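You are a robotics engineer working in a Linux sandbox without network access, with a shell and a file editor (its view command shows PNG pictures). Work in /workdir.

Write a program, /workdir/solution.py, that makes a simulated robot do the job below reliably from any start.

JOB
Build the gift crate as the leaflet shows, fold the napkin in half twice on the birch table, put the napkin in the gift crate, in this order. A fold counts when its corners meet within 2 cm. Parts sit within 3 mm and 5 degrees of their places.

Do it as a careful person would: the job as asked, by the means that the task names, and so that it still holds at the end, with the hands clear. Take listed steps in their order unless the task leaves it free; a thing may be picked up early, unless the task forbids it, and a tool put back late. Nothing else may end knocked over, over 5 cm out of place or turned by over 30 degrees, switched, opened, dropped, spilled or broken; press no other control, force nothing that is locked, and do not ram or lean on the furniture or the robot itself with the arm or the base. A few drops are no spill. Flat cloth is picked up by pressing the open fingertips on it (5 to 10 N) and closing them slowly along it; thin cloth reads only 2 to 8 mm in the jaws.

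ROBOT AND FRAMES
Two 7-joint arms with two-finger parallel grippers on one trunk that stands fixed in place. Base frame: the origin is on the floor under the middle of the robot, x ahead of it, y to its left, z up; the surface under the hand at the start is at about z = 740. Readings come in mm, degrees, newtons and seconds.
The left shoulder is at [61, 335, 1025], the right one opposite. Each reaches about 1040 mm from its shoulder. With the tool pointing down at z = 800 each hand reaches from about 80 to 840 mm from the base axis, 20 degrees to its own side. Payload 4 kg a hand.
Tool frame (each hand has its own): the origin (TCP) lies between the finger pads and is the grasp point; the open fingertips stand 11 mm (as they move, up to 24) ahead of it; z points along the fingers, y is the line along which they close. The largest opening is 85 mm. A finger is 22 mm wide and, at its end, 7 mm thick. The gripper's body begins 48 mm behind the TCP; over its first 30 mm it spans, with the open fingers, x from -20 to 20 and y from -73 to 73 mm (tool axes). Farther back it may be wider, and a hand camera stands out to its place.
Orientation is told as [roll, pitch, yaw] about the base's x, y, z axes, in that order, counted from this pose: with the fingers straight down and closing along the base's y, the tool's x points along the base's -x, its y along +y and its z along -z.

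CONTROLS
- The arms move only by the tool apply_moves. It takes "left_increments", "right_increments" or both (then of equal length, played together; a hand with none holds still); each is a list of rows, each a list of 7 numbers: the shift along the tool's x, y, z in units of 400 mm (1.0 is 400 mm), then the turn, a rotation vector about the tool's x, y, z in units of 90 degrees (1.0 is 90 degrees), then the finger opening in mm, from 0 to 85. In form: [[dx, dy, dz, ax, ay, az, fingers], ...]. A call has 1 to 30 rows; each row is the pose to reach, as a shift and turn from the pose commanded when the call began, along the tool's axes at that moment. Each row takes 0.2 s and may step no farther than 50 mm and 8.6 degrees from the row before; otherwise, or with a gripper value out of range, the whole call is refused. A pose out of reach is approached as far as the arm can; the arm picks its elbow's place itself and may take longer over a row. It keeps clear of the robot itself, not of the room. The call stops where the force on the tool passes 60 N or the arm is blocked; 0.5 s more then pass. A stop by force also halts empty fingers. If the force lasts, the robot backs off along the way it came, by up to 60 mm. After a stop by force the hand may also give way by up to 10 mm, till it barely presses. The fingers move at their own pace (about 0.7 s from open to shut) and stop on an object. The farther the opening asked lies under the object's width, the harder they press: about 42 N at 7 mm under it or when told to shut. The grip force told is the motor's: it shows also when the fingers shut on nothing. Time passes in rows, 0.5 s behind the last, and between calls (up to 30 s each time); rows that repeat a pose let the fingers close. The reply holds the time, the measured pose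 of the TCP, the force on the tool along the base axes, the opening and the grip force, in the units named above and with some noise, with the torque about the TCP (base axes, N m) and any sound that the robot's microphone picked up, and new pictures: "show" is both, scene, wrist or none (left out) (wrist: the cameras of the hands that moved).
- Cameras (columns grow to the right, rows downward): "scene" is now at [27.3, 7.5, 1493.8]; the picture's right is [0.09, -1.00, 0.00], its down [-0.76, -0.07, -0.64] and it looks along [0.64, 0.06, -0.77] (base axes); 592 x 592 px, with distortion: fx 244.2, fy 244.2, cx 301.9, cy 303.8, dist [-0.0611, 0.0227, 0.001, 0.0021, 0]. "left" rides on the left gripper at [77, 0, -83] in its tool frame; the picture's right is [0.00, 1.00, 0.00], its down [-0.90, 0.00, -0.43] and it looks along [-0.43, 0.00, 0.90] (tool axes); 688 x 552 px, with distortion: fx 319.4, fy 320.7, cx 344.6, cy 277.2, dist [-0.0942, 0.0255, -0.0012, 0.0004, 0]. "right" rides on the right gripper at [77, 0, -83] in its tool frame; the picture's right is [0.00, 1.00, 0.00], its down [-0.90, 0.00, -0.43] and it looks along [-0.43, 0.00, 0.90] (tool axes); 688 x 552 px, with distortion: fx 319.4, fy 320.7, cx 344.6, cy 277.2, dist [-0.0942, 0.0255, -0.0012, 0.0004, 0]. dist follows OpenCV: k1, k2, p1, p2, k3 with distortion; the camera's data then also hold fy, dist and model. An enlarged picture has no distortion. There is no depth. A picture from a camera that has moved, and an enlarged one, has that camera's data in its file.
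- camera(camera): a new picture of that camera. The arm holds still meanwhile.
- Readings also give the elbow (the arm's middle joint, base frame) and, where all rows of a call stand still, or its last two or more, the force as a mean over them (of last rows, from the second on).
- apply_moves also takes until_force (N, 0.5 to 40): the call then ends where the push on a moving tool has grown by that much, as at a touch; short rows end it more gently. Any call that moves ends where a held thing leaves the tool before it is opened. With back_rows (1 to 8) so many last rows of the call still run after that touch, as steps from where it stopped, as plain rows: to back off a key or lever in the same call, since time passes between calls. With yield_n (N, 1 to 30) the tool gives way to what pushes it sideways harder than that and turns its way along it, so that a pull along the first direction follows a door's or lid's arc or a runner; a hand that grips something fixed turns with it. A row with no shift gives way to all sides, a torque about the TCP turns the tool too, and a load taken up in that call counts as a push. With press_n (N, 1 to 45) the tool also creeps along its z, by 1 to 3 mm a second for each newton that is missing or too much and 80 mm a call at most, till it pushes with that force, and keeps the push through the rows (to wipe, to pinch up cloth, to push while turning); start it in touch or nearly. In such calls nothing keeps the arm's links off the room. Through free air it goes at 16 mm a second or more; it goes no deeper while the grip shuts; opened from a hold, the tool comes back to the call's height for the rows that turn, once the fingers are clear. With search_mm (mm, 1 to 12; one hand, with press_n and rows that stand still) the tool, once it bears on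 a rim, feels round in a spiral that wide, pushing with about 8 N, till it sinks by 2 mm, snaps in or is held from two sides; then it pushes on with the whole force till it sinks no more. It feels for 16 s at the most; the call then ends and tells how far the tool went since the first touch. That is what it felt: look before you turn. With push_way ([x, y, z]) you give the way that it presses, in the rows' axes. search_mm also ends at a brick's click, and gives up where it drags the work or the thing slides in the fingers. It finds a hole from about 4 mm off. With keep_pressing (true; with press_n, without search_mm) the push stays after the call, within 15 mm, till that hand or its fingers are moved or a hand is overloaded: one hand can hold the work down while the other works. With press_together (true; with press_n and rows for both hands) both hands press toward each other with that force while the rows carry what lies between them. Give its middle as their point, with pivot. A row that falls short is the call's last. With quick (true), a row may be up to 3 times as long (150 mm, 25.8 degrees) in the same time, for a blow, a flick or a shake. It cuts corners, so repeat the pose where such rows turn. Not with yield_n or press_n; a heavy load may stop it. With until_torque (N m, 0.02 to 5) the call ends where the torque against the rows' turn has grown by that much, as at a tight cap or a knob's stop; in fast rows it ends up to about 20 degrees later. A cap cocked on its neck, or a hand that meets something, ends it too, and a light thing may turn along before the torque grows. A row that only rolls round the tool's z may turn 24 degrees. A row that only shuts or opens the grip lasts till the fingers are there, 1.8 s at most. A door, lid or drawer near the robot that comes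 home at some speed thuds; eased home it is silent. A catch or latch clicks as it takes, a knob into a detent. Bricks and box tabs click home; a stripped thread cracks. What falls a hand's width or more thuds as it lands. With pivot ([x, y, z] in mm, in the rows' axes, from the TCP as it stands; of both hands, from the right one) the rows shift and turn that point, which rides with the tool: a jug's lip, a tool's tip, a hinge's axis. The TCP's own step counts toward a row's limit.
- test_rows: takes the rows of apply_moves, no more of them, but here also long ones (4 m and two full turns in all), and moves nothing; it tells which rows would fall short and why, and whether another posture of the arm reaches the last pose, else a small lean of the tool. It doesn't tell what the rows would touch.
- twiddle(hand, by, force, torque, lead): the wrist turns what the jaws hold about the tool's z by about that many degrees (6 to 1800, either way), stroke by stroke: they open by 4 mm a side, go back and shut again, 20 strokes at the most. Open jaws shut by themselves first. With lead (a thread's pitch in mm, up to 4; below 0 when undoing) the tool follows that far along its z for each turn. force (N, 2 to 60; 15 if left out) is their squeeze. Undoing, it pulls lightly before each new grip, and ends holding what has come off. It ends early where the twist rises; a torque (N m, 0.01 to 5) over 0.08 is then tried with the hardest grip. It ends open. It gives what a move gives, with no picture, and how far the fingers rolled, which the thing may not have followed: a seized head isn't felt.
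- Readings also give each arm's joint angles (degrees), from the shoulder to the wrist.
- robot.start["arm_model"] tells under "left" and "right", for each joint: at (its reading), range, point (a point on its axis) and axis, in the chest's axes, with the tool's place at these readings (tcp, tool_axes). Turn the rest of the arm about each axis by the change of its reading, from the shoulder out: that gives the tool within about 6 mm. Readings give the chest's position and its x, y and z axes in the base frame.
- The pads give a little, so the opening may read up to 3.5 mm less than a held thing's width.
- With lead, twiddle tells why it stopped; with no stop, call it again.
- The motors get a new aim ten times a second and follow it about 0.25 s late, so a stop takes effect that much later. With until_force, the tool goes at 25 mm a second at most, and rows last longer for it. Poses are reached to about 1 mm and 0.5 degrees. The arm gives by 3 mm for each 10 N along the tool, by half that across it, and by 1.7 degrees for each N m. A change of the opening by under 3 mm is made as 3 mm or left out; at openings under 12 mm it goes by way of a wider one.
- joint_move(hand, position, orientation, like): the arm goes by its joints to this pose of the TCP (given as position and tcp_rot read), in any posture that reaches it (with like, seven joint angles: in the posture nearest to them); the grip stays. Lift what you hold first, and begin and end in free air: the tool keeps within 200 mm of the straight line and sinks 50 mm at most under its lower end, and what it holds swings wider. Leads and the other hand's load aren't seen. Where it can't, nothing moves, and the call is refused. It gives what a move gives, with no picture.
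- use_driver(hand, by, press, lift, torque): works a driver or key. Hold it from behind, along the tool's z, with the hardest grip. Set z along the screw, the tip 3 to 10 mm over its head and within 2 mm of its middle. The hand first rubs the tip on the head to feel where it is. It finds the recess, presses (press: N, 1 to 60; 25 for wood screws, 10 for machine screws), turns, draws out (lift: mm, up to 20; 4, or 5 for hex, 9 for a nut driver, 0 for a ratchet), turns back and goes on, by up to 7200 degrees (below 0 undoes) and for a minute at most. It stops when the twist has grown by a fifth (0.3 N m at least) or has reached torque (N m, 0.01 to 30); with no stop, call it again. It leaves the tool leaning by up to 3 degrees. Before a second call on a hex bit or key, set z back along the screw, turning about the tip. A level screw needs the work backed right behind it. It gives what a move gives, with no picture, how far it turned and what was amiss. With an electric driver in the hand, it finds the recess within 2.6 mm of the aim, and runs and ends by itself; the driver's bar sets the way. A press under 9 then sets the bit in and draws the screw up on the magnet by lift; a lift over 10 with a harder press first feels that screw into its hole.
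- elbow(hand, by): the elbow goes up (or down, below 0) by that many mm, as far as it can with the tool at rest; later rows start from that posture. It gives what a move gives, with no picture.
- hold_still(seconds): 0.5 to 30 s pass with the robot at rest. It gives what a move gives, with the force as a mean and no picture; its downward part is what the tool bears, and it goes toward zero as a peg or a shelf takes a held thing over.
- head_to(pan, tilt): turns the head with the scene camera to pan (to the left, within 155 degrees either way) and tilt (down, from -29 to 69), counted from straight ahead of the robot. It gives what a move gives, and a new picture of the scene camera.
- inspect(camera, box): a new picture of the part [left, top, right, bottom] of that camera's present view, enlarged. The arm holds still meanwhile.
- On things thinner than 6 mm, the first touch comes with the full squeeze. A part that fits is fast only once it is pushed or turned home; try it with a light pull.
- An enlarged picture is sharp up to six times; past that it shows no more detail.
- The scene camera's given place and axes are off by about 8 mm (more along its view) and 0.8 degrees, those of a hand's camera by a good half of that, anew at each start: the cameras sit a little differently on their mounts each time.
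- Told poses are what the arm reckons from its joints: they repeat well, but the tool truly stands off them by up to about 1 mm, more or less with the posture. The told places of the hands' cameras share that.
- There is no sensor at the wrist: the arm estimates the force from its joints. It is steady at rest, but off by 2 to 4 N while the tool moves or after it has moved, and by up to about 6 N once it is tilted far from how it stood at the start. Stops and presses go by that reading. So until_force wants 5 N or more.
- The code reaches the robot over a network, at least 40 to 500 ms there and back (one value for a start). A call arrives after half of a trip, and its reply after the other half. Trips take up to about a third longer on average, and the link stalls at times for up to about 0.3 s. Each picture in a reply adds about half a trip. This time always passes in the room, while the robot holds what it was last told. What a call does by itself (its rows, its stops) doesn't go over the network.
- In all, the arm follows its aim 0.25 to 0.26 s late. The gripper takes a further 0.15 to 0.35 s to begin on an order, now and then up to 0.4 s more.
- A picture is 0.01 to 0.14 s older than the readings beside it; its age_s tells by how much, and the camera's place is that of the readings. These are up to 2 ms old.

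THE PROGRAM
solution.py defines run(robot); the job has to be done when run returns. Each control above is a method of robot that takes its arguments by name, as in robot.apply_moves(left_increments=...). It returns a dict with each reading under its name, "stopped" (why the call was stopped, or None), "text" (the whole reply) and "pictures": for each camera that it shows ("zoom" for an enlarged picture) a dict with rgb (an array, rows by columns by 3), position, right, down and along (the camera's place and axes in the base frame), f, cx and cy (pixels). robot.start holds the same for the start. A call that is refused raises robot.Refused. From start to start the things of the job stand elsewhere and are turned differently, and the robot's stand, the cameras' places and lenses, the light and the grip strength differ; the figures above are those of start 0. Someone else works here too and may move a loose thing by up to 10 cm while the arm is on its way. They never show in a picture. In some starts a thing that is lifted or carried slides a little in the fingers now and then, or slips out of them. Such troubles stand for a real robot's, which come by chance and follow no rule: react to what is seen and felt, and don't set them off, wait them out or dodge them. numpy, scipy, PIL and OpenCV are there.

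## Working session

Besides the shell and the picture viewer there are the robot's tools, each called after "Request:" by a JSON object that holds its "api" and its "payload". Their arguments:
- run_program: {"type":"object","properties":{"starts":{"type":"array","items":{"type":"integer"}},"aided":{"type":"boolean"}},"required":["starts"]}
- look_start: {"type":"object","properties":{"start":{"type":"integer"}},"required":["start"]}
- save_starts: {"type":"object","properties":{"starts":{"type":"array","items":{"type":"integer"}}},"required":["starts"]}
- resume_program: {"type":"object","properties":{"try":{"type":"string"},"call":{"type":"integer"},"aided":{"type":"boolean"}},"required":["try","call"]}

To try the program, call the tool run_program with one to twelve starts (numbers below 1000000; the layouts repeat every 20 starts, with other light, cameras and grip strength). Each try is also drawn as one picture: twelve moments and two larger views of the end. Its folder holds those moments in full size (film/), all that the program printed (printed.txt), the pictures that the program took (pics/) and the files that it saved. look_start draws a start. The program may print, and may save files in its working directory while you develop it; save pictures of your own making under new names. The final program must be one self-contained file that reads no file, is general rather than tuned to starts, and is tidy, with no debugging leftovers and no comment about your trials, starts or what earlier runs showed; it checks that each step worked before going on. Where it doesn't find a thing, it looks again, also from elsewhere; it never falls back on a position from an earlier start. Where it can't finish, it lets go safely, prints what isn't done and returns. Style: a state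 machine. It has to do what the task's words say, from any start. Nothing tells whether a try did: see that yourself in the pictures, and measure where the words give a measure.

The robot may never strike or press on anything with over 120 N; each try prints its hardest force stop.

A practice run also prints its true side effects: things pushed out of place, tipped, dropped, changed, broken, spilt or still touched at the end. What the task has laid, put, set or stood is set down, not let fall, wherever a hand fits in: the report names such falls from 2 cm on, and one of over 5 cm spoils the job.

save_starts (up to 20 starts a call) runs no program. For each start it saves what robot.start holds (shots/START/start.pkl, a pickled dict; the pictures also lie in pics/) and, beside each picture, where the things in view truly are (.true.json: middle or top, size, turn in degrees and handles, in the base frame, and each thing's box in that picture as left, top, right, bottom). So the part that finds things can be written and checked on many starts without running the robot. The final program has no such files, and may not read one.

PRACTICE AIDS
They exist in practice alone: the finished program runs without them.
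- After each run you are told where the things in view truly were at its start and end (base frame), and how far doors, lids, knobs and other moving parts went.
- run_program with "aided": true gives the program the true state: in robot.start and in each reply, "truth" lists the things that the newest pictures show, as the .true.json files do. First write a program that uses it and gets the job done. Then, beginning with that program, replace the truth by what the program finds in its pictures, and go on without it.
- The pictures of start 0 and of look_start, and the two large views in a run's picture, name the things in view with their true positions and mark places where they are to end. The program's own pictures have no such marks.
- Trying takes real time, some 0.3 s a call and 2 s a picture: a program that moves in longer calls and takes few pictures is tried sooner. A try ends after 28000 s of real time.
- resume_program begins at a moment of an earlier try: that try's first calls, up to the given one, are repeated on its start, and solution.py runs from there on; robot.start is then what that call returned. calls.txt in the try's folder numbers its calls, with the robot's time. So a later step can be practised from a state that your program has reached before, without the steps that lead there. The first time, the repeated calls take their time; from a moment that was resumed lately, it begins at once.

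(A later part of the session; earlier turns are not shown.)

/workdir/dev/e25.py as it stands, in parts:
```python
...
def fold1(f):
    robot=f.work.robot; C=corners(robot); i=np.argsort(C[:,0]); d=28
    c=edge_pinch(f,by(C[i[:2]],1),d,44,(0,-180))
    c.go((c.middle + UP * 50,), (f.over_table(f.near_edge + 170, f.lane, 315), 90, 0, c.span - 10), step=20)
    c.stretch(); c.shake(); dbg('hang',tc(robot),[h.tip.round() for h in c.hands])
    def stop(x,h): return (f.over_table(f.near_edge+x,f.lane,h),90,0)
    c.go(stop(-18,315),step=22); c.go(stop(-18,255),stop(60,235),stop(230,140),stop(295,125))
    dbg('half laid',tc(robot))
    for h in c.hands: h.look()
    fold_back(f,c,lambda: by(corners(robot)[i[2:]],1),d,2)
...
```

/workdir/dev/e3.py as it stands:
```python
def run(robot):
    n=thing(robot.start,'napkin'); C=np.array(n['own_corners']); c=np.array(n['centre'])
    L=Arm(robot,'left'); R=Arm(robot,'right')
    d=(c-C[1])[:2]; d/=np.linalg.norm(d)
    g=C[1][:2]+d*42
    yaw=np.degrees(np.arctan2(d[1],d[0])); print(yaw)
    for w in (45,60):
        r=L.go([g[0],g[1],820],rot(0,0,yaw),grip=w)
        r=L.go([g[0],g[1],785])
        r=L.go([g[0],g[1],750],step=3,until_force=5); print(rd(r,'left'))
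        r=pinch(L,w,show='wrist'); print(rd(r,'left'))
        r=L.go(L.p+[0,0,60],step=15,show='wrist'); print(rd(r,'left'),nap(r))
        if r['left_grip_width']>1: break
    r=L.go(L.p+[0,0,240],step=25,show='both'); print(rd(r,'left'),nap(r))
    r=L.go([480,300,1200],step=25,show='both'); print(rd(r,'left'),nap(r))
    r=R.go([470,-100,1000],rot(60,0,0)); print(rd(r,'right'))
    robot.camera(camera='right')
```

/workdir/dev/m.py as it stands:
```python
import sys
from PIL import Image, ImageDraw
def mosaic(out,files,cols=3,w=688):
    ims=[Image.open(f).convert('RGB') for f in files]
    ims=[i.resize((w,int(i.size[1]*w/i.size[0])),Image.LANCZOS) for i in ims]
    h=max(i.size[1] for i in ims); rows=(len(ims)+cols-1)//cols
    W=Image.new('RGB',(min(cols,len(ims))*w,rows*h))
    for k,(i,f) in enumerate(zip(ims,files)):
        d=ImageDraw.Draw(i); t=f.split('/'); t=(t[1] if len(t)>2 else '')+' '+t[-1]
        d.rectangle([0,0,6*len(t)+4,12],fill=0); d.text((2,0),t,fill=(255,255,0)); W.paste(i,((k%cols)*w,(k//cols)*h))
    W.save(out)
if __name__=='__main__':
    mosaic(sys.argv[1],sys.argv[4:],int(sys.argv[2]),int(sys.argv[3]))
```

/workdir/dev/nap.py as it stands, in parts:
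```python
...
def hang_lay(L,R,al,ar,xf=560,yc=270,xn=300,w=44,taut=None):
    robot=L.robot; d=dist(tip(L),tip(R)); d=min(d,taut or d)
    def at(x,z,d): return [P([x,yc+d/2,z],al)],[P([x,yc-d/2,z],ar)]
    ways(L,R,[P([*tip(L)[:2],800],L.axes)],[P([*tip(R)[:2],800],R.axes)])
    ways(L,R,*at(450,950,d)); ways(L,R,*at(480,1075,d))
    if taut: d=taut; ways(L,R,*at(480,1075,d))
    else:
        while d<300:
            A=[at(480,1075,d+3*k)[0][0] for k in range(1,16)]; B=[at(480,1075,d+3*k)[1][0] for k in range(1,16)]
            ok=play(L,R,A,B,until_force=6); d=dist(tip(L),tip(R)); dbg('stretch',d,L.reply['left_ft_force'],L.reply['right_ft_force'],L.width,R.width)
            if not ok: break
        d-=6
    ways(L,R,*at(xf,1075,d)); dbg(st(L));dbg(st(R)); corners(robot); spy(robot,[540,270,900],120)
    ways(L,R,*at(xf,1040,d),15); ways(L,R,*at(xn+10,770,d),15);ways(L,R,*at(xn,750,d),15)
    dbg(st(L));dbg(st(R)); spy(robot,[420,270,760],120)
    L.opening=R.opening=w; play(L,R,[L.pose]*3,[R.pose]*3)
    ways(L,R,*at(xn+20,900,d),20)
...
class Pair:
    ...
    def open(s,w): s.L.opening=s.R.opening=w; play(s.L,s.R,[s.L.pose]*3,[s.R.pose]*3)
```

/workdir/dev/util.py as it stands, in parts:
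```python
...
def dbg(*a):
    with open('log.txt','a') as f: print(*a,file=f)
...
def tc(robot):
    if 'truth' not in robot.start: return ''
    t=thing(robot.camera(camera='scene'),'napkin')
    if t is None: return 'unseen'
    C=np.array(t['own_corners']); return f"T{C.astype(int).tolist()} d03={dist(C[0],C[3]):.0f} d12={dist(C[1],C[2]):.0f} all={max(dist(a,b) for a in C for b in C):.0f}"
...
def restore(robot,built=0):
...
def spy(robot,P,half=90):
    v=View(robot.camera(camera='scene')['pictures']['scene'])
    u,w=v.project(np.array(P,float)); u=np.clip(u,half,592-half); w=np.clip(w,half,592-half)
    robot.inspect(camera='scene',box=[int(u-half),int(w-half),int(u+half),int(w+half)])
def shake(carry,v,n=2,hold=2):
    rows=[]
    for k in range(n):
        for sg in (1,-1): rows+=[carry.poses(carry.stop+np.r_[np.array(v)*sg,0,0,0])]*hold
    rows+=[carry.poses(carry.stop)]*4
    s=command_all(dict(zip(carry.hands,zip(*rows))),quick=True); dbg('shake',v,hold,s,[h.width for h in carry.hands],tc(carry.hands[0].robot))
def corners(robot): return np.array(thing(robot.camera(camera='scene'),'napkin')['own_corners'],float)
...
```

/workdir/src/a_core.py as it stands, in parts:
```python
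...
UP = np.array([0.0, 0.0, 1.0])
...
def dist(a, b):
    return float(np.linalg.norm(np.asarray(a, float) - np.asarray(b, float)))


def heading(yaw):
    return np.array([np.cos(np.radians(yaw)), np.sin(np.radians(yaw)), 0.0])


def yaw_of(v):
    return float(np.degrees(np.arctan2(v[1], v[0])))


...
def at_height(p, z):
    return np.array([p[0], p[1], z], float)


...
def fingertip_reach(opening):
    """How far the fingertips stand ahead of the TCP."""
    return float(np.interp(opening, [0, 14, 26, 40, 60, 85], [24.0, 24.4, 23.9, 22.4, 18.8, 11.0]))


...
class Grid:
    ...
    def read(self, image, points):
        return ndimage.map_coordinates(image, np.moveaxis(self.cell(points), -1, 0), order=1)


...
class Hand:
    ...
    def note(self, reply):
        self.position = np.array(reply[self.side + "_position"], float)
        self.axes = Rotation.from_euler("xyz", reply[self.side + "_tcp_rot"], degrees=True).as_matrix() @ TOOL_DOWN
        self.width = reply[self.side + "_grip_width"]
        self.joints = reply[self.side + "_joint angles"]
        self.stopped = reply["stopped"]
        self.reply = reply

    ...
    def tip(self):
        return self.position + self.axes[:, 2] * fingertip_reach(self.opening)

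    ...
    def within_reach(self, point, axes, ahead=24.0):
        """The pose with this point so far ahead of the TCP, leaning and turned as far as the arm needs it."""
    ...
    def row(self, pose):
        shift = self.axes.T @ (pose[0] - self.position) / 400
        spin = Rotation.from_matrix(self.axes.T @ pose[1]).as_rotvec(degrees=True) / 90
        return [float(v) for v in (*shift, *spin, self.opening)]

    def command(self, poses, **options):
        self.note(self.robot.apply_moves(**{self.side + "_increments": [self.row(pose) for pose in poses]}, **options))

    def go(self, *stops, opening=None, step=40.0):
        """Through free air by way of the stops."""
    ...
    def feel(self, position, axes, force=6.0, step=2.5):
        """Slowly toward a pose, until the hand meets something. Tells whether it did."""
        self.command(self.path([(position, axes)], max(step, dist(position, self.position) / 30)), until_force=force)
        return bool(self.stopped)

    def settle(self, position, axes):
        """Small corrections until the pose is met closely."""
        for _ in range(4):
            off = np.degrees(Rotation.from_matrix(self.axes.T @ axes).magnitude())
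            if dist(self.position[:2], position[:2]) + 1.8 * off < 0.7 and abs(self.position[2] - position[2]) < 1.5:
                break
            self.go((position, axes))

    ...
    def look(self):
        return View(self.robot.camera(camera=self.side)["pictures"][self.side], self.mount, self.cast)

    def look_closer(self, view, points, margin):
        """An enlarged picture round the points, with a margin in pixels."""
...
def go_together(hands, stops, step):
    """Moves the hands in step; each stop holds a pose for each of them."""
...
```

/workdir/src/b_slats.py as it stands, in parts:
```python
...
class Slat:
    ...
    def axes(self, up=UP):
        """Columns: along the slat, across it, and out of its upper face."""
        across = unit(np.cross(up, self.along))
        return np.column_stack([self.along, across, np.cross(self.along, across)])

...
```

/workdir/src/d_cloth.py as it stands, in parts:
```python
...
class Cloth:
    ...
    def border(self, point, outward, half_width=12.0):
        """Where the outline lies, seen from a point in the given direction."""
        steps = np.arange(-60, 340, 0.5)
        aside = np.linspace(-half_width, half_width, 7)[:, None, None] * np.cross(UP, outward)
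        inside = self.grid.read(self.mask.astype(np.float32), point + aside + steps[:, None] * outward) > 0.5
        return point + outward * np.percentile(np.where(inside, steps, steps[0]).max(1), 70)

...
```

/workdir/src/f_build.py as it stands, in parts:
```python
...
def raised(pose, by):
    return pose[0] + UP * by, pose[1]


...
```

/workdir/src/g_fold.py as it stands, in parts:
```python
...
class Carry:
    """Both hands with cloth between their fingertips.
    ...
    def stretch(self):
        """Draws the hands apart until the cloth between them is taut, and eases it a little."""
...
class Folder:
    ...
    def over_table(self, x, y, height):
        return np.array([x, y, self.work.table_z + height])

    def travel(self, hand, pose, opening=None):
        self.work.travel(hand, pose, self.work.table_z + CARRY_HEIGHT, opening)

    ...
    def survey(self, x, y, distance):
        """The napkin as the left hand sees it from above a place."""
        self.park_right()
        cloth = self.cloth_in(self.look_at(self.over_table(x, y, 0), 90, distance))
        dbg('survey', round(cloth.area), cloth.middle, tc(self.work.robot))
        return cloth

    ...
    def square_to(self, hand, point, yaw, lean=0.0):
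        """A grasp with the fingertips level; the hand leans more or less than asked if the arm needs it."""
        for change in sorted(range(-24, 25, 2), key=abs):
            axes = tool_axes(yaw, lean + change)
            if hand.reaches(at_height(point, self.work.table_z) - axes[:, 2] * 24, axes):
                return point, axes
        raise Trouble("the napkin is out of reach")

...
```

View /workdir/start0/pics/000_scene.png

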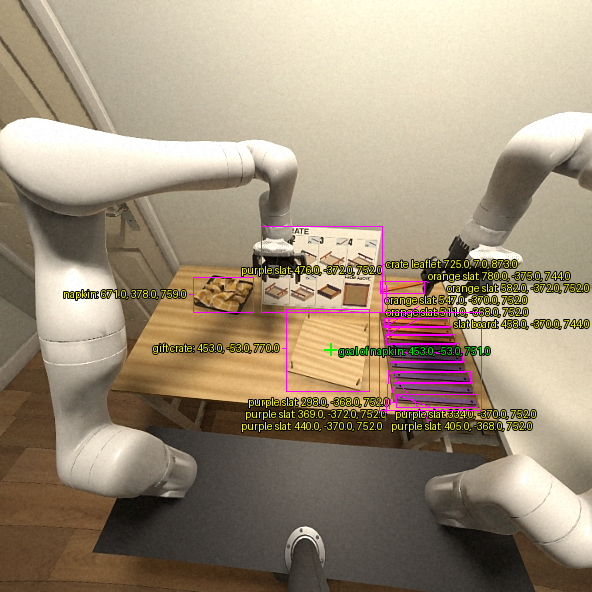

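```bash
cd /workdir && cat > dev/e26.py <<'F'
def hover(f,poses,opening):
    room=max(0,300-(poses[f.left][0][1]-poses[f.right][0][1]))/2
    for h,(p,ax) in poses.items():
        f.travel(h,h.within_reach(at_height(p,f.work.table_z+100)+[0,h.sign*room,0],ax,0),opening)
    go_together(list(poses),[[raised(p,60) for p in poses.values()]],25)
def edge_pinch(f,cs,a,d,op,yaws,leans=(0,0),sides=(13,13)):
    L,R=f.left,f.right; robot=f.work.robot; yaw=yaw_of(cs[0]-cs[1]); s=heading(yaw); a=heading(yaw+a)
    g={h:f.square_to(h,c+a*(d-op/2)-s*h.sign*sd,yaw+y,ln) for h,c,y,ln,sd in zip((L,R),cs,yaws,leans,sides)}
    poses={h:(at_height(p,f.work.table_z)-ax[:,2]*fingertip_reach(op),ax) for h,(p,ax) in g.items()}
    hover(f,poses,op); L.look(); R.look()
    go_together((L,R),[[raised(p,14) for p in poses.values()]],20)
    for h,p in poses.items(): h.settle(*raised(p,14)); h.feel(*raised(p,-8),5)
    dbg('touch',[h.tip.round(1) for h in poses])
    rows={h:[] for h in poses}
    for x in (op,*np.arange(op,11,-3),0,0,0):
        for h in poses:
            h.opening=float(x); rows[h].append(h.row((h.position+a*(op-x)/2,h.axes)))
    r=robot.apply_moves(**{h.side+'_increments':rows[h] for h in poses},press_n=7)
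    for h in poses: h.note(r)
    dbg('pinch',[h.tip.round() for h in poses],L.width,R.width,tc(robot))
    return Carry(L,R)
def release(f,out,op=26,up=4):
    H=(f.left,f.right); rows={h:[] for h in H}
    for x,m,z in [(12,4,0),(op,op/2,0),(op,op/2,0),(op,op/2,0)]:
        for h in H: h.opening=float(x); rows[h].append(h.row((h.position+out*m+UP*(z+x/2*abs(h.axes[2,1])),h.axes)))
    r=f.work.robot.apply_moves(**{h.side+'_increments':rows[h] for h in H})
    for h in H: h.note(r)
    go_together(H,[[(h.position+UP*12+out*6,h.axes) for h in H],[(h.position+UP*70+out*6,h.axes) for h in H]],10)
def fold_over(f,c,get,a,d,thick):
    robot=f.work.robot; yaw=c.stop[3]; way=heading(yaw+a)
    def s(ts,x,h): return (at_height(np.mean(ts,0),f.work.table_z)-way*x+UP*h,yaw)
    ts=get(); c.go(s(ts,160,160-d),s(ts,d+45,48),step=12)
    for h in c.hands: h.look()
    ts=get(); dbg('near',tc(robot),[h.tip.round() for h in c.hands])
    c.go(s(ts,d+8,12+thick),s(ts,d,2+thick),step=6)
    dbg('landed',tc(robot),[h.tip.round() for h in c.hands])
    release(f,way)
    dbg('FOLDED',tc(robot))
def by(C,k): return C[np.argsort(-C[:,k])]
def fold1(f,d=26):
    robot=f.work.robot; C=corners(robot); i=np.argsort(C[:,0])
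    c=edge_pinch(f,by(C[i[:2]],1),-90,d,44,(0,-180))
    c.go((c.middle + UP * 50,), (f.over_table(f.near_edge + 190, f.lane, 315), 90, 0, c.span - 10), step=20)
    c.stretch(); c.shake(); dbg('hang',tc(robot),[h.tip.round() for h in c.hands])
    def stop(x,h): return (f.over_table(f.near_edge+x,f.lane,h),90,0)
    c.go(stop(262,305),step=20); c.go(stop(250,272),stop(160,268),stop(45,135))
    dbg('half laid',tc(robot))
    for h in c.hands: h.look()
    fold_over(f,c,lambda: by(corners(robot)[i[2:]],1),-90,d,2)
def fold2(f,d=28):
    robot=f.work.robot; C=corners(robot); i=np.argsort(C[:,1])
    cloth=f.survey(f.near_edge + 170, f.lane - 30, 270)
    n=C[i[:2]].mean(0); n[0]=C[i[:2],0].min(); n[1]=C[i[:2],1].max(); yaw=yaw_of(C[i[2:]].mean(0)-C[i[:2]].mean(0)); a=heading(yaw); out=heading(yaw+90)
    far=cloth.border(n+a*25,out); dbg('end',n,far)
    c=edge_pinch(f,np.array([n,n+out*((far-n)@out)]),90,d,46,(180,0),(0,14))
    span=c.span
    def get():
        P=corners(robot)[i[2:]]; m=P.mean(0); m[0]+=n[0]-C[i[:2],0].mean(); return np.array([m,m+out*(span+26)])
    c.go((c.middle+UP*25+a*15,),step=10)
    fold_over(f,c,get,90,d,4)
def run(robot):
    w,f=restore(robot)
    fold1(f)
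    fold2(f)
    f.survey(f.near_edge + 170, f.lane + 30, 220)
F
bash dev/mk e26 031_start114,031_start117,031_start101
```

```text
(no output)
```

Request:
{"api": "resume_program", "payload": {"try": "031_start114", "call": 96, "aided": true}}

```text
start 114: the program ran to its end; ended at 357 s after 76 calls; force stops 0; side effects: none; picture: runs/041_start114/film.png
truly, at the start (base frame, mm): gift crate middle [502.0, -185.0, 770.0], turned -80.0 degrees; purple slat middle [348.0, -468.0, 752.0], turned -90.0 degrees; purple slat middle [384.0, -470.0, 752.0], turned -90.0 degrees; orange slat middle [561.0, -468.0, 752.0], turned -90.0 degrees; orange slat middle [597.0, -470.0, 752.0], turned -90.0 degrees; purple slat middle [419.0, -472.0, 752.0], turned -90.0 degrees; purple slat middle [455.0, -468.0, 752.0], turned -90.0 degrees; orange slat middle [733.0, -479.0, 744.0], turned -98.0 degrees; orange slat middle [668.0, -468.0, 752.0], turned -90.0 degrees; purple slat middle [490.0, -470.0, 752.0], turned -90.0 degrees; purple slat middle [526.0, -472.0, 752.0], turned -90.0 degrees; napkin middle [757.0, 267.0, 759.0], its own corners [[659.0, 336.0, 745.0], [704.0, 160.0, 756.0], [855.0, 194.0, 745.0], [815.0, 371.0, 745.0]], 30% lying open; birch table top [598.0, -50.0, 740.0], turned -90.0 degrees; gift crate top [502.0, -185.0, 751.0], turned -80.0 degrees; slat board middle [508.0, -470.0, 744.0], turned -90.0 degrees; crate leaflet middle [766.0, -105.0, 873.0], turned -91.0 degrees
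truly, at the end (base frame, mm): gift crate middle [502.0, -185.0, 770.0], turned -80.0 degrees; purple slat middle [348.0, -468.0, 752.0], turned -90.0 degrees; purple slat middle [384.0, -470.0, 752.0], turned -90.0 degrees; orange slat middle [561.0, -468.0, 752.0], turned -90.0 degrees; orange slat middle [597.0, -470.0, 752.0], turned -90.0 degrees; purple slat middle [419.0, -472.0, 752.0], turned -90.0 degrees; purple slat middle [455.0, -468.0, 752.0], turned -90.0 degrees; orange slat middle [733.0, -479.0, 744.0], turned -98.0 degrees; orange slat middle [668.0, -468.0, 752.0], turned -90.0 degrees; purple slat middle [490.0, -470.0, 752.0], turned -90.0 degrees; purple slat middle [526.0, -472.0, 752.0], turned -90.0 degrees; napkin middle [431.0, 288.0, 747.0], its own corners [[501.0, 321.0, 741.0], [518.0, 310.0, 759.0], [496.0, 284.0, 754.0], [512.0, 355.0, 760.0]], 25% lying open; birch table top [598.0, -50.0, 740.0], turned -90.0 degrees; gift crate top [502.0, -185.0, 751.0], turned -80.0 degrees; napkin tray middle [756.0, 266.0, 748.0], turned -76.0 degrees; slat board middle [508.0, -470.0, 744.0], turned -90.0 degrees
```

```bash
cd /workdir && bash dev/rl 41
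```

```text
## runs/041_start114
touch [[364.1,417.4,741.5],[361,122.6,740.9]]
pinch [[386,417,741],[382,123,741]] 2.1 2.1 T[[506,355,746],[515,130,743],[382,113,740],[386,425,740]] d03=139 d12=134 all=322
taut 300.3997110022059 [2.1,2.1] [[1.2,-4,-1.1],[0.2,1.1,0.2]]
hang T[[509,395,765],[491,118,765],[493,98,1055],[493,413,1054]] d03=290 d12=291 all=415 [[ 493,405,1055],[ 493,108,1056]]
half laid T[[515,336,756],[519,111,741],[347,97,875],[347,412,875]] d03=219 d12=218 all=372
near T[[501,333,763],[534,106,741],[446,66,787],[446,381,787]] d03=77 d12=107 all=315 [[447,373,788],[447,76,788]]
landed T[[510,337,741],[548,106,741],[490,61,743],[491,376,743]] d03=43 d12=73 all=315 [[491,367,744],[491,71,744]]
FOLDED T[[510,336,741],[550,106,741],[509,65,758],[507,372,760]] d03=41 d12=60 all=307
survey 44389 [447.8 217.24 742] T[[510,336,741],[550,106,741],[509,65,758],[507,372,760]] d03=41 d12=60 all=307
end [509. 106. 749.5] [378.34 120.86 749.5 ]
touch [[495.5,109.7,742.1],[392.6,102.2,744.1]]
pinch [[495,130,742],[394,125,744]] 9.7 3.2 T[[508,332,741],[536,114,749],[517,105,748],[504,368,760]] d03=41 d12=21 all=264
near T[[504,318,741],[524,279,785],[499,254,771],[507,354,761]] d03=41 d12=38 all=101 [[475,276,788],[376,270,789]]
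landed T[[502,318,741],[512,300,764],[498,280,750],[509,352,761]] d03=40 d12=28 all=74 [[474,306,746],[373,301,747]]
FOLDED T[[501,321,741],[518,310,759],[496,284,754],[512,355,760]] d03=40 d12=34 all=73
survey 20388 [431.77 295.18 742] T[[501,321,741],[518,310,759],[496,284,754],[512,355,760]] d03=40 d12=34 all=73
```

```bash
cd /workdir && ls runs/041_start114/pics/*left.png runs/041_start114/pics/*right.png | tr '\n' ' '; python3 dev/m.py v/a.png 3 520 $(ls runs/041_start114/pics/*left.png runs/041_start114/pics/*right.png | sort | head -9)
```

```text
runs/041_start114/pics/128_left.png runs/041_start114/pics/129_right.png runs/041_start114/pics/149_left.png runs/041_start114/pics/150_right.png runs/041_start114/pics/153_left.png runs/041_start114/pics/154_right.png runs/041_start114/pics/165_left.png runs/041_start114/pics/171_left.png runs/041_start114/pics/172_right.png runs/041_start114/pics/188_left.png runs/041_start114/pics/189_right.png runs/041_start114/pics/200_left.png 
```

View /workdir/v/a.png

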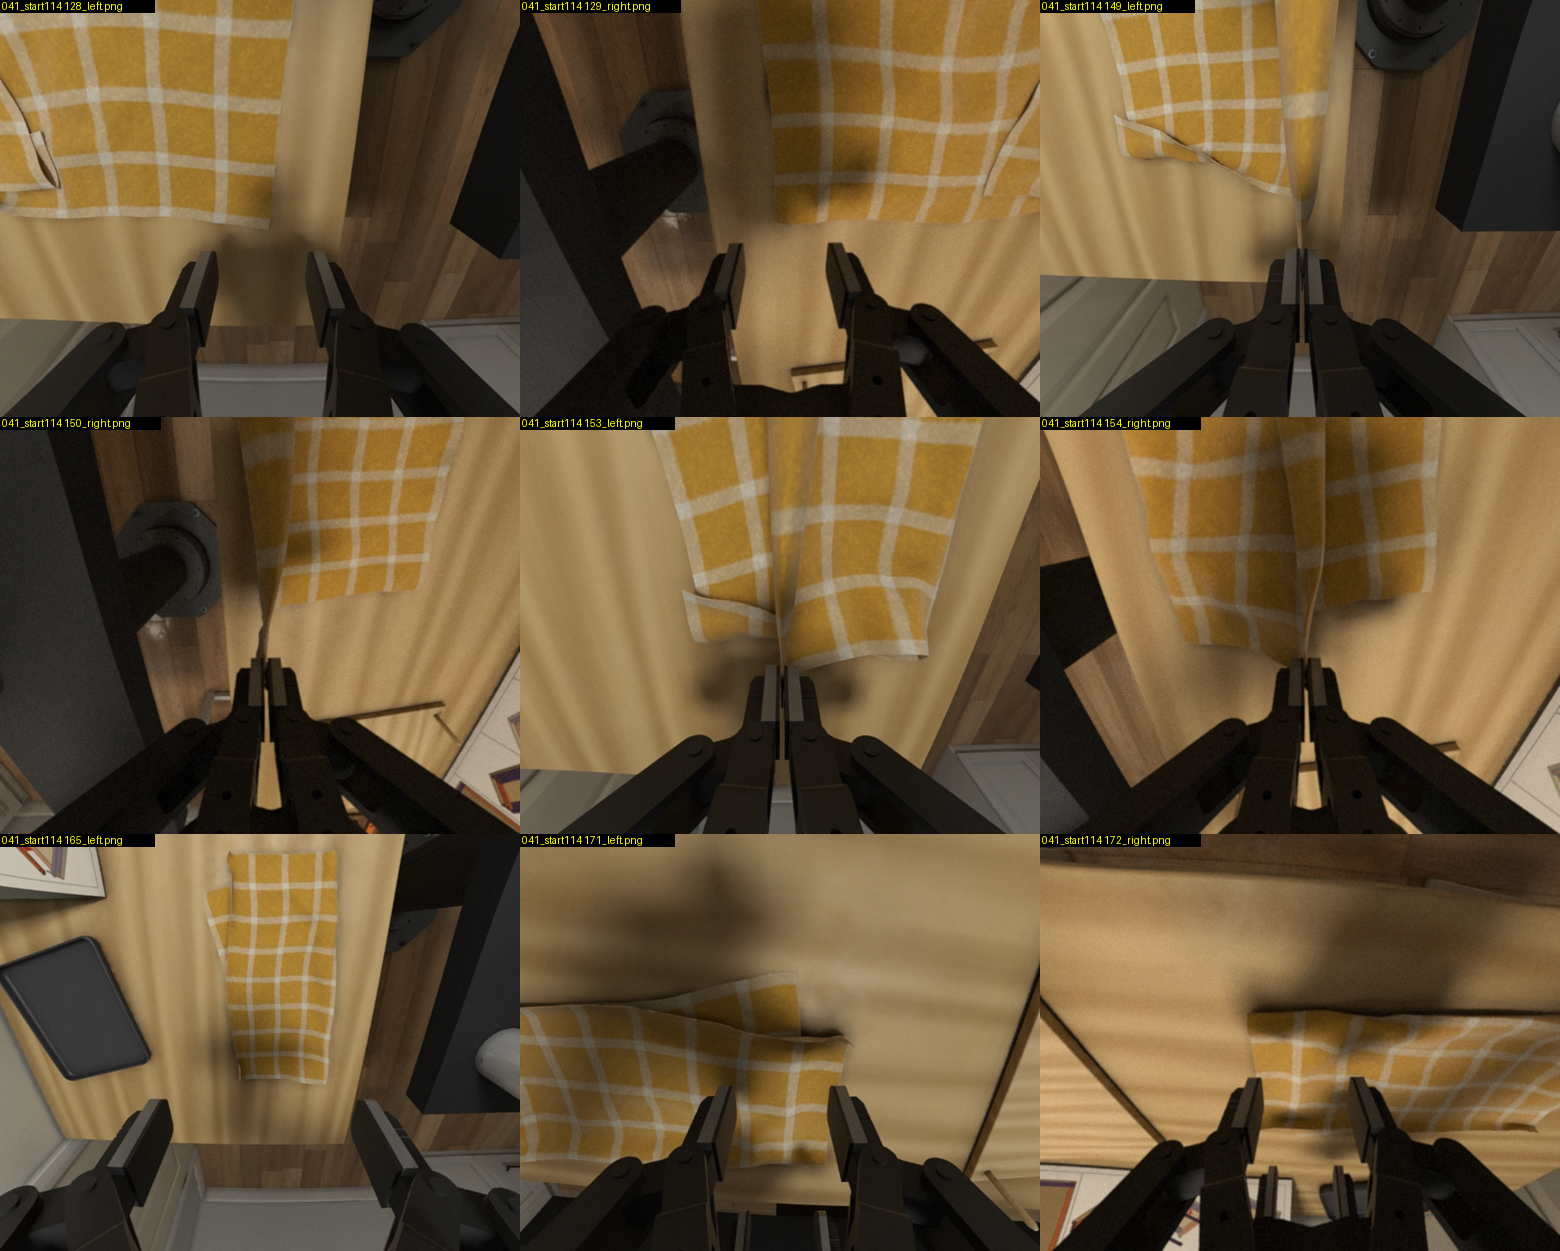

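```bash
cd /workdir && sed '/^def run/,$d' dev/e26.py > dev/lib26.py && (cat dev/lib26.py; cat <<'F'
def run(robot):
    w,f=restore(robot); d=26
    C=corners(robot); i=np.argsort(C[:,0])
    c=edge_pinch(f,by(C[i[:2]],1),-90,d,44,(0,-180))
    c.go((c.middle + UP * 50,), (f.over_table(f.near_edge + 190, f.lane, 315), 90, 0, c.span - 10), step=20)
    c.stretch(); s=c.span+4
    def rep(t):
        r=robot.hold_still(seconds=1); P=corners(robot); dbg(t,P[i[2:]].astype(int).tolist(),'bottom',round(dist(*P[i[2:]])),'top',round(dist(*P[i[:2]])),r['left_ft_force'],r['right_ft_force'],r['left_grip_width'],r['right_grip_width'])
    rep('eased')
    for more in (0,4,8):
        c.go((c.middle,90,0,s+more)); rep(f'span+{more}'); c.shake(); rep('shaken')
    spy(robot,c.middle-UP*150)
    c.go((c.middle,90,0,s+2))
    def stop(x,h): return (f.over_table(f.near_edge+x,f.lane,h),90,0)
    c.go(stop(-18,315),step=22); c.go(stop(-18,200),stop(120,200),stop(190,315)); rep('wiped'); spy(robot,c.middle-UP*150)
    c.go(stop(262,305),step=20); c.go(stop(250,272),stop(160,268),stop(45,135)); rep('laid'); f.left.look(); f.right.look()
F
) > dev/e27.py; bash dev/mk e27 031_start114,031_start117,031_start101
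```

```text
(no output)
```

Request:
{"api": "resume_program", "payload": {"try": "031_start114", "call": 96, "aided": true}}

```text
start 114: the program ran to its end; ended at 322 s after 56 calls; force stops 0; side effects: gift napkin is still touched; picture: runs/042_start114/film.png
truly, at the start (base frame, mm): gift crate middle [502.0, -185.0, 770.0], turned -80.0 degrees; purple slat middle [348.0, -468.0, 752.0], turned -90.0 degrees; purple slat middle [384.0, -470.0, 752.0], turned -90.0 degrees; orange slat middle [561.0, -468.0, 752.0], turned -90.0 degrees; orange slat middle [597.0, -470.0, 752.0], turned -90.0 degrees; purple slat middle [419.0, -472.0, 752.0], turned -90.0 degrees; purple slat middle [455.0, -468.0, 752.0], turned -90.0 degrees; orange slat middle [733.0, -479.0, 744.0], turned -98.0 degrees; orange slat middle [668.0, -468.0, 752.0], turned -90.0 degrees; purple slat middle [490.0, -470.0, 752.0], turned -90.0 degrees; purple slat middle [526.0, -472.0, 752.0], turned -90.0 degrees; napkin middle [757.0, 267.0, 759.0], its own corners [[659.0, 336.0, 745.0], [704.0, 160.0, 756.0], [855.0, 194.0, 745.0], [815.0, 371.0, 745.0]], 30% lying open; birch table top [598.0, -50.0, 740.0], turned -90.0 degrees; gift crate top [502.0, -185.0, 751.0], turned -80.0 degrees; slat board middle [508.0, -470.0, 744.0], turned -90.0 degrees; crate leaflet middle [766.0, -105.0, 873.0], turned -91.0 degrees
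truly, at the end (base frame, mm): gift crate middle [502.0, -185.0, 770.0], turned -80.0 degrees; purple slat middle [348.0, -468.0, 752.0], turned -90.0 degrees; purple slat middle [384.0, -470.0, 752.0], turned -90.0 degrees; orange slat middle [561.0, -468.0, 752.0], turned -90.0 degrees; orange slat middle [597.0, -470.0, 752.0], turned -90.0 degrees; purple slat middle [419.0, -472.0, 752.0], turned -90.0 degrees; purple slat middle [455.0, -468.0, 752.0], turned -90.0 degrees; orange slat middle [733.0, -479.0, 744.0], turned -98.0 degrees; orange slat middle [668.0, -468.0, 752.0], turned -90.0 degrees; purple slat middle [490.0, -470.0, 752.0], turned -90.0 degrees; purple slat middle [526.0, -472.0, 752.0], turned -90.0 degrees; napkin middle [398.0, 254.0, 787.0], its own corners [[533.0, 408.0, 744.0], [501.0, 97.0, 741.0], [351.0, 100.0, 877.0], [348.0, 412.0, 874.0]], 55% lying open; birch table top [598.0, -50.0, 740.0], turned -90.0 degrees; gift crate top [502.0, -185.0, 751.0], turned -80.0 degrees
```

```bash
cd /workdir && bash dev/rl 42;  python3 dev/m.py v/a.png 4 400 $(ls runs/042_start114/pics/*zoom*.png) $(ls runs/042_start114/pics/*left.png runs/042_start114/pics/*right.png | sort | tail -2)
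```

```text
## runs/042_start114
touch [[364.2,416.9,741.5],[360.5,122.6,741.1]]
pinch [[386,416,741],[382,124,741]] 2.1 1.5 T[[505,354,745],[512,130,743],[382,114,742],[385,422,740]] d03=138 d12=131 all=318
taut 293.8980364837281 [2.1,1.5] [[1.6,-4.1,-0.6],[-0.2,2.1,0.4]]
eased [[527,383,768],[506,111,777]] bottom 273 top 307 [1,-1.7,-0.5] [-0.7,0.4,0.1] 2.1 1.5
span+0 [[527,382,768],[505,110,778]] bottom 273 top 309 [1.3,-3.2,-0.3] [1.2,1.2,-0.2] 2.1 1.5
shaken [[532,386,768],[506,109,778]] bottom 278 top 309 [0.9,-3.6,-0.5] [2.4,1,2.7] 2.1 1.5
span+4 [[528,386,768],[505,110,777]] bottom 277 top 311 [1,-4.6,-1] [1.2,3.5,1.9] 2.1 1.5
shaken [[535,387,770],[504,110,777]] bottom 279 top 312 [1.6,-5.8,-0.8] [1.1,5.6,0.2] 2.1 1.5
span+8 [[527,387,769],[506,110,778]] bottom 278 top 314 [0.4,-8.1,-0.3] [-0.7,7.7,1.2] 2.1 1.5
shaken [[536,388,771],[502,111,777]] bottom 279 top 315 [1,-11.2,-1.1] [0.3,12,-0.5] 2.1 1.5
wiped [[511,402,764],[504,107,777]] bottom 295 top 312 [0.2,-6.1,-0.9] [1.4,4.1,0.2] 2.1 1.5
laid [[533,408,744],[501,97,741]] bottom 313 top 312 [0.6,-4.1,0.5] [-0.2,4.4,0.4] 2.1 1.5
```

View /workdir/v/a.png

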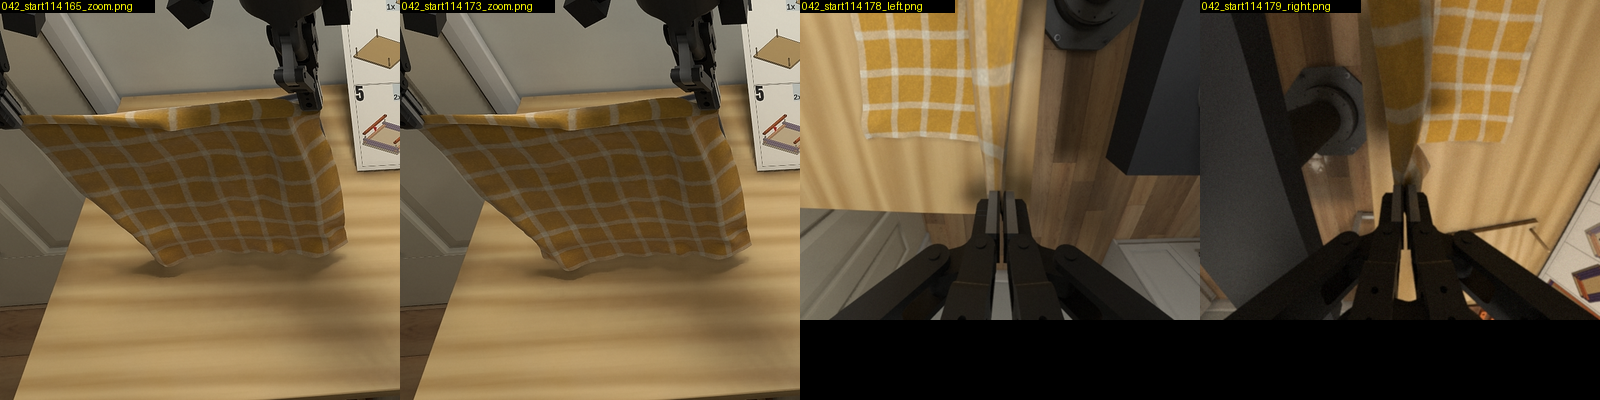

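```bash
cd /workdir && python3 - <<'F'
s=open('dev/lib26.py').read()
s=s.replace("c+a*(d-op/2)-s*h.sign*sd,yaw+y,ln) for h,c,y,ln,sd in zip((L,R),cs,yaws,leans,sides)","c+a*(dd-op/2)-s*h.sign*sd,yaw+y,ln) for h,c,y,ln,sd,dd in zip((L,R),cs,yaws,leans,sides,np.ones(2)*d)")
s+='''
def side_look(h):
    v=h.look(); h.look_closer(v,np.array([h.tip+[0,0,0]]),70)
'''
open('dev/lib26.py','w').write(s)
F
(cat dev/lib26.py; cat <<'F'
def run(robot):
    w,f=restore(robot); d=np.array([13,17])
    C=corners(robot); i=np.argsort(C[:,0])
    c=edge_pinch(f,by(C[i[:2]],1),-90,d,36,(0,-180))
    c.go((c.middle + UP * 50,), (f.over_table(f.near_edge + 170, f.lane, 325), 90, 0, c.span - 10), step=20)
    c.stretch(); dbg('hang',tc(robot),[h.tip.round() for h in c.hands],[h.width for h in c.hands])
    for h in c.hands: side_look(h)
    def stop(x,h): return (f.over_table(f.near_edge+x,f.lane,h),90,0)
    c.go(stop(-18,325),step=22); c.go(stop(-18,255),stop(60,235),stop(200,150),stop(265,135))
    dbg('half laid',tc(robot))
    fold_over(f,c,lambda: by(corners(robot)[i[2:]],1),90,15,2)
    for h in c.hands: side_look(h)
    f.survey(f.near_edge + 170, f.lane - 30, 270)
F
) > dev/e27.py; bash dev/mk e27 031_start114,031_start117,031_start101
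```

```text
(no output)
```

Request:
{"api": "resume_program", "payload": {"try": "031_start114", "call": 96, "aided": true}}

```text
start 114: the program crashed; ended at 259 s after 19 calls; force stops 0; side effects: none; picture: runs/043_start114/film.png
truly, at the start (base frame, mm): gift crate middle [502.0, -185.0, 770.0], turned -80.0 degrees; purple slat middle [348.0, -468.0, 752.0], turned -90.0 degrees; purple slat middle [384.0, -470.0, 752.0], turned -90.0 degrees; orange slat middle [561.0, -468.0, 752.0], turned -90.0 degrees; orange slat middle [597.0, -470.0, 752.0], turned -90.0 degrees; purple slat middle [419.0, -472.0, 752.0], turned -90.0 degrees; purple slat middle [455.0, -468.0, 752.0], turned -90.0 degrees; orange slat middle [733.0, -479.0, 744.0], turned -98.0 degrees; orange slat middle [668.0, -468.0, 752.0], turned -90.0 degrees; purple slat middle [490.0, -470.0, 752.0], turned -90.0 degrees; purple slat middle [526.0, -472.0, 752.0], turned -90.0 degrees; napkin middle [757.0, 267.0, 759.0], its own corners [[659.0, 336.0, 745.0], [704.0, 160.0, 756.0], [855.0, 194.0, 745.0], [815.0, 371.0, 745.0]], 30% lying open; birch table top [598.0, -50.0, 740.0], turned -90.0 degrees; gift crate top [502.0, -185.0, 751.0], turned -80.0 degrees; slat board middle [508.0, -470.0, 744.0], turned -90.0 degrees; crate leaflet middle [766.0, -105.0, 873.0], turned -91.0 degrees
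truly, at the end (base frame, mm): gift crate middle [502.0, -185.0, 770.0], turned -80.0 degrees; purple slat middle [348.0, -468.0, 752.0], turned -90.0 degrees; purple slat middle [384.0, -470.0, 752.0], turned -90.0 degrees; orange slat middle [561.0, -468.0, 752.0], turned -90.0 degrees; orange slat middle [597.0, -470.0, 752.0], turned -90.0 degrees; purple slat middle [419.0, -472.0, 752.0], turned -90.0 degrees; purple slat middle [455.0, -468.0, 752.0], turned -90.0 degrees; orange slat middle [733.0, -479.0, 744.0], turned -98.0 degrees; orange slat middle [668.0, -468.0, 752.0], turned -90.0 degrees; purple slat middle [490.0, -470.0, 752.0], turned -90.0 degrees; purple slat middle [526.0, -472.0, 752.0], turned -90.0 degrees; napkin middle [489.0, 268.0, 743.0], its own corners [[505.0, 355.0, 746.0], [516.0, 130.0, 743.0], [360.0, 110.0, 741.0], [358.0, 428.0, 743.0]], 73% lying open; birch table top [598.0, -50.0, 740.0], turned -90.0 degrees; gift crate top [502.0, -185.0, 751.0], turned -80.0 degrees; crate leaflet middle [766.0, -105.0, 873.0], turned -91.0 degrees
Traceback (most recent call last):
  File "solution.py", line 1741, in run
    c.go((c.middle + UP * 50,), (f.over_table(f.near_edge + 170, f.lane, 325), 90, 0, c.span - 10), step=20)
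    ~~~~^^^^^^^^^^^^^^^^^^^^^^^^^^^^^^^^^^^^^^^^^^^^^^^^^^^^^^^^^^^^^^^^^^^^^^^^^^^^^^^^^^^^^^^^^^^^^^^^^^^^
  File "solution.py", line 1289, in go
    raise Interrupted("the napkin has left the fingers")
<run_path>.Interrupted: the napkin has left the fingers
```

```bash
cd /workdir && bash dev/rl 43;  python3 dev/m.py v/a.png 5 330 $(ls runs/043_start114/pics/*zoom*.png) $(ls runs/043_start114/pics/*left.png | tail -1)
```

```text
## runs/043_start114
touch [[354.9,417.7,741.6],[355.1,122.6,741.2]]
pinch [[373,418,741],[374,123,741]] 0 0 T[[505,355,746],[515,130,742],[365,110,740],[363,430,740]] d03=161 d12=151 all=336
  File "solution.py", line 1289, in go
    raise Interrupted("the napkin has left the fingers")
<run_path>.Interrupted: the napkin has left the fingersls: cannot access 'runs/043_start114/pics/*zoom*.png': No such file or directory
```

View /workdir/v/a.png

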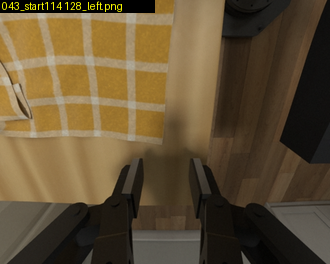

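```bash
cd /workdir && cat >> dev/lib26.py <<'F'
def release(f,out,op=26,report=True):
    H=(f.left,f.right); rows={h:[] for h in H}; robot=f.work.robot
    for x,m,z in [(12,4,0),(op,op/2,0),(op,op/2,0),(op,op/2,0),(op,op/2,6),(op,op/2,12),(op,op/2,12)]:
        for h in H: h.opening=float(x); rows[h].append(h.row((h.position+out*m+UP*(z+x/2*abs(h.axes[2,1])),h.axes)))
    r=robot.apply_moves(**{h.side+'_increments':rows[h] for h in H})
    for h in H: h.note(r)
    dbg('opened',tc(robot))
    for h in H: side_look(h)
    go_together(H,[[(h.position+out*12-UP*2,h.axes) for h in H],[(h.position+out*22-UP*8,h.axes) for h in H]],4)
    for h in H: h.feel(h.position+out*3-UP*14,h.axes,5)
    dbg('pressed',tc(robot),[h.tip.round() for h in H])
    go_together(H,[[(h.position+UP*70,h.axes) for h in H]],10)
def fold1(f,d=26):
    robot=f.work.robot; C=corners(robot); i=np.argsort(C[:,0])
    c=edge_pinch(f,by(C[i[:2]],1),-90,d,44,(0,-180))
    c.go((c.middle + UP * 50,), (f.over_table(f.near_edge + 170, f.lane, 315), 90, 0, c.span - 10), step=20)
    c.stretch(); c.go((c.middle,90,0,c.span+3)); dbg('hang',tc(robot),[h.tip.round() for h in c.hands])
    def stop(x,h): return (f.over_table(f.near_edge+x,f.lane,h),90,0)
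    c.go(stop(-18,315),step=22); c.go(stop(-18,200),stop(100,170),stop(250,150)); dbg('wiped',tc(robot))
    c.go(stop(262,310),step=20); dbg('hang',tc(robot))
    c.go(stop(262,290),stop(215,235),stop(130,170),stop(10,150))
    dbg('half laid',tc(robot))
    for h in c.hands: h.look()
    fold_over(f,c,lambda: by(corners(robot)[i[2:]],1),-90,d,2)
F
(cat dev/lib26.py; cat <<'F'
def run(robot):
    w,f=restore(robot)
    fold1(f)
    fold2(f)
    f.survey(f.near_edge + 170, f.lane + 30, 220)
F
) > dev/e27.py; bash dev/mk e27 031_start114,031_start117,031_start101
```

```text
(no output)
```

Request:
{"api": "resume_program", "payload": {"try": "031_start114", "call": 96, "aided": true}}

```text
start 114: the program crashed; ended at 376 s after 91 calls; force stops 0; side effects: none; picture: runs/044_start114/film.png
truly, at the start (base frame, mm): gift crate middle [502.0, -185.0, 770.0], turned -80.0 degrees; purple slat middle [348.0, -468.0, 752.0], turned -90.0 degrees; purple slat middle [384.0, -470.0, 752.0], turned -90.0 degrees; orange slat middle [561.0, -468.0, 752.0], turned -90.0 degrees; orange slat middle [597.0, -470.0, 752.0], turned -90.0 degrees; purple slat middle [419.0, -472.0, 752.0], turned -90.0 degrees; purple slat middle [455.0, -468.0, 752.0], turned -90.0 degrees; orange slat middle [733.0, -479.0, 744.0], turned -98.0 degrees; orange slat middle [668.0, -468.0, 752.0], turned -90.0 degrees; purple slat middle [490.0, -470.0, 752.0], turned -90.0 degrees; purple slat middle [526.0, -472.0, 752.0], turned -90.0 degrees; napkin middle [757.0, 267.0, 759.0], its own corners [[659.0, 336.0, 745.0], [704.0, 160.0, 756.0], [855.0, 194.0, 745.0], [815.0, 371.0, 745.0]], 30% lying open; birch table top [598.0, -50.0, 740.0], turned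 -90.0 degrees; gift crate top [502.0, -185.0, 751.0], turned -80.0 degrees; slat board middle [508.0, -470.0, 744.0], turned -90.0 degrees; crate leaflet middle [766.0, -105.0, 873.0], turned -91.0 degrees
truly, at the end (base frame, mm): gift crate middle [502.0, -185.0, 770.0], turned -80.0 degrees; purple slat middle [348.0, -468.0, 752.0], turned -90.0 degrees; purple slat middle [384.0, -470.0, 752.0], turned -90.0 degrees; orange slat middle [561.0, -468.0, 752.0], turned -90.0 degrees; orange slat middle [597.0, -470.0, 752.0], turned -90.0 degrees; purple slat middle [419.0, -472.0, 752.0], turned -90.0 degrees; purple slat middle [455.0, -468.0, 752.0], turned -90.0 degrees; orange slat middle [733.0, -479.0, 744.0], turned -98.0 degrees; orange slat middle [668.0, -468.0, 752.0], turned -90.0 degrees; purple slat middle [490.0, -470.0, 752.0], turned -90.0 degrees; purple slat middle [526.0, -472.0, 752.0], turned -90.0 degrees; napkin middle [436.0, 343.0, 745.0], its own corners [[533.0, 420.0, 742.0], [378.0, 299.0, 762.0], [525.0, 410.0, 755.0], [525.0, 417.0, 745.0]], 26% lying open; birch table top [598.0, -50.0, 740.0], turned -90.0 degrees; gift crate top [502.0, -185.0, 751.0], turned -80.0 degrees; napkin tray middle [756.0, 266.0, 748.0], turned -76.0 degrees
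Traceback (most recent call last):
  File "solution.py", line 1764, in run
    fold2(f)
    ~~~~~^^^
  File "solution.py", line 1733, in fold2
    fold_over(f,c,get,90,d,4)
    ~~~~~~~~~^^^^^^^^^^^^^^^^
  File "solution.py", line 1710, in fold_over
    release(f,way)
    ~~~~~~~^^^^^^^
  File "solution.py", line 1748, in release
    go_together(H,[[(h.position+UP*70,h.axes) for h in H]],10)
    ~~~~~~~~~~~^^^^^^^^^^^^^^^^^^^^^^^^^^^^^^^^^^^^^^^^^^^^^^^
  File "solution.py", line 358, in go_together
    raise Interrupted("an arm fell short")
<run_path>.Interrupted: an arm fell short
```

```bash
cd /workdir && bash dev/rl 44;  python3 dev/m.py v/a.png 3 400 $(ls runs/044_start114/pics/*zoom*.png) $(ls runs/044_start114/pics/*left.png | sed -n '5p;$p')
```

```text
## runs/044_start114
touch [[363.1,417.3,741.5],[360.4,122.1,741.2]]
pinch [[386,417,741],[382,123,741]] 2.1 2.1 T[[505,355,746],[514,130,743],[382,113,740],[386,426,740]] d03=139 d12=133 all=323
taut 298.9263741278893 [2.1,2.1] [[1.3,-3,-0.8],[0.3,0.3,0.1]]
hang T[[506,391,767],[476,113,761],[473,96,1054],[472,414,1053]] d03=289 d12=294 all=419 [[ 473,405,1055],[ 473,108,1055]]
wiped T[[347,419,743],[347,108,741],[552,96,888],[552,413,888]] d03=251 d12=253 all=409
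hang T[[567,413,757],[559,109,756],[565,96,1048],[564,413,1050]] d03=293 d12=292 all=430
half laid T[[520,419,744],[517,106,741],[313,96,889],[314,415,888]] d03=251 d12=252 all=410
near T[[522,420,744],[514,106,741],[448,102,787],[447,420,787]] d03=86 d12=81 all=329 [[448,411,788],[448,113,788]]
landed T[[527,420,744],[517,107,741],[492,102,742],[491,420,743]] d03=36 d12=26 all=320 [[492,412,744],[492,114,743]]
opened T[[530,420,743],[517,106,741],[503,100,754],[503,416,759]] d03=32 d12=20 all=321
pressed T[[530,420,740],[517,106,740],[518,101,741],[521,418,741]] d03=9 d12=5 all=319 [[529,411,742],[528,114,742]]
FOLDED T[[530,421,743],[517,107,741],[513,101,752],[515,418,755]] d03=19 d12=13 all=321
survey 44736 [444.73 253.98 742] T[[530,421,743],[517,107,741],[513,101,752],[515,418,755]] d03=19 d12=13 all=321
end [513. 107. 746.5] [365.04 135.52 746.5 ]
touch [[500.3,112.5,742.1],[377.9,116.2,743.9]]
pinch [[502,133,742],[381,139,744]] 4 4.8 T[[530,421,743],[514,110,741],[518,131,742],[515,416,756]] d03=20 d12=21 all=311
near T[[533,415,742],[371,264,754],[520,343,787],[518,411,755]] d03=20 d12=172 all=222 [[504,344,787],[382,349,787]]
landed T[[534,418,742],[376,299,764],[525,384,746],[524,414,750]] d03=13 d12=172 all=199 [[509,384,746],[389,390,747]]
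opened T[[533,420,742],[379,300,763],[524,396,758],[524,417,747]] d03=11 d12=174 all=196
pressed T[[534,420,741],[379,300,763],[527,415,742],[525,418,742]] d03=9 d12=189 all=197 [[512,421,743],[390,421,749]]
  File "solution.py", line 358, in go_together
    raise Interrupted("an arm fell short")
<run_path>.Interrupted: an arm fell short
```

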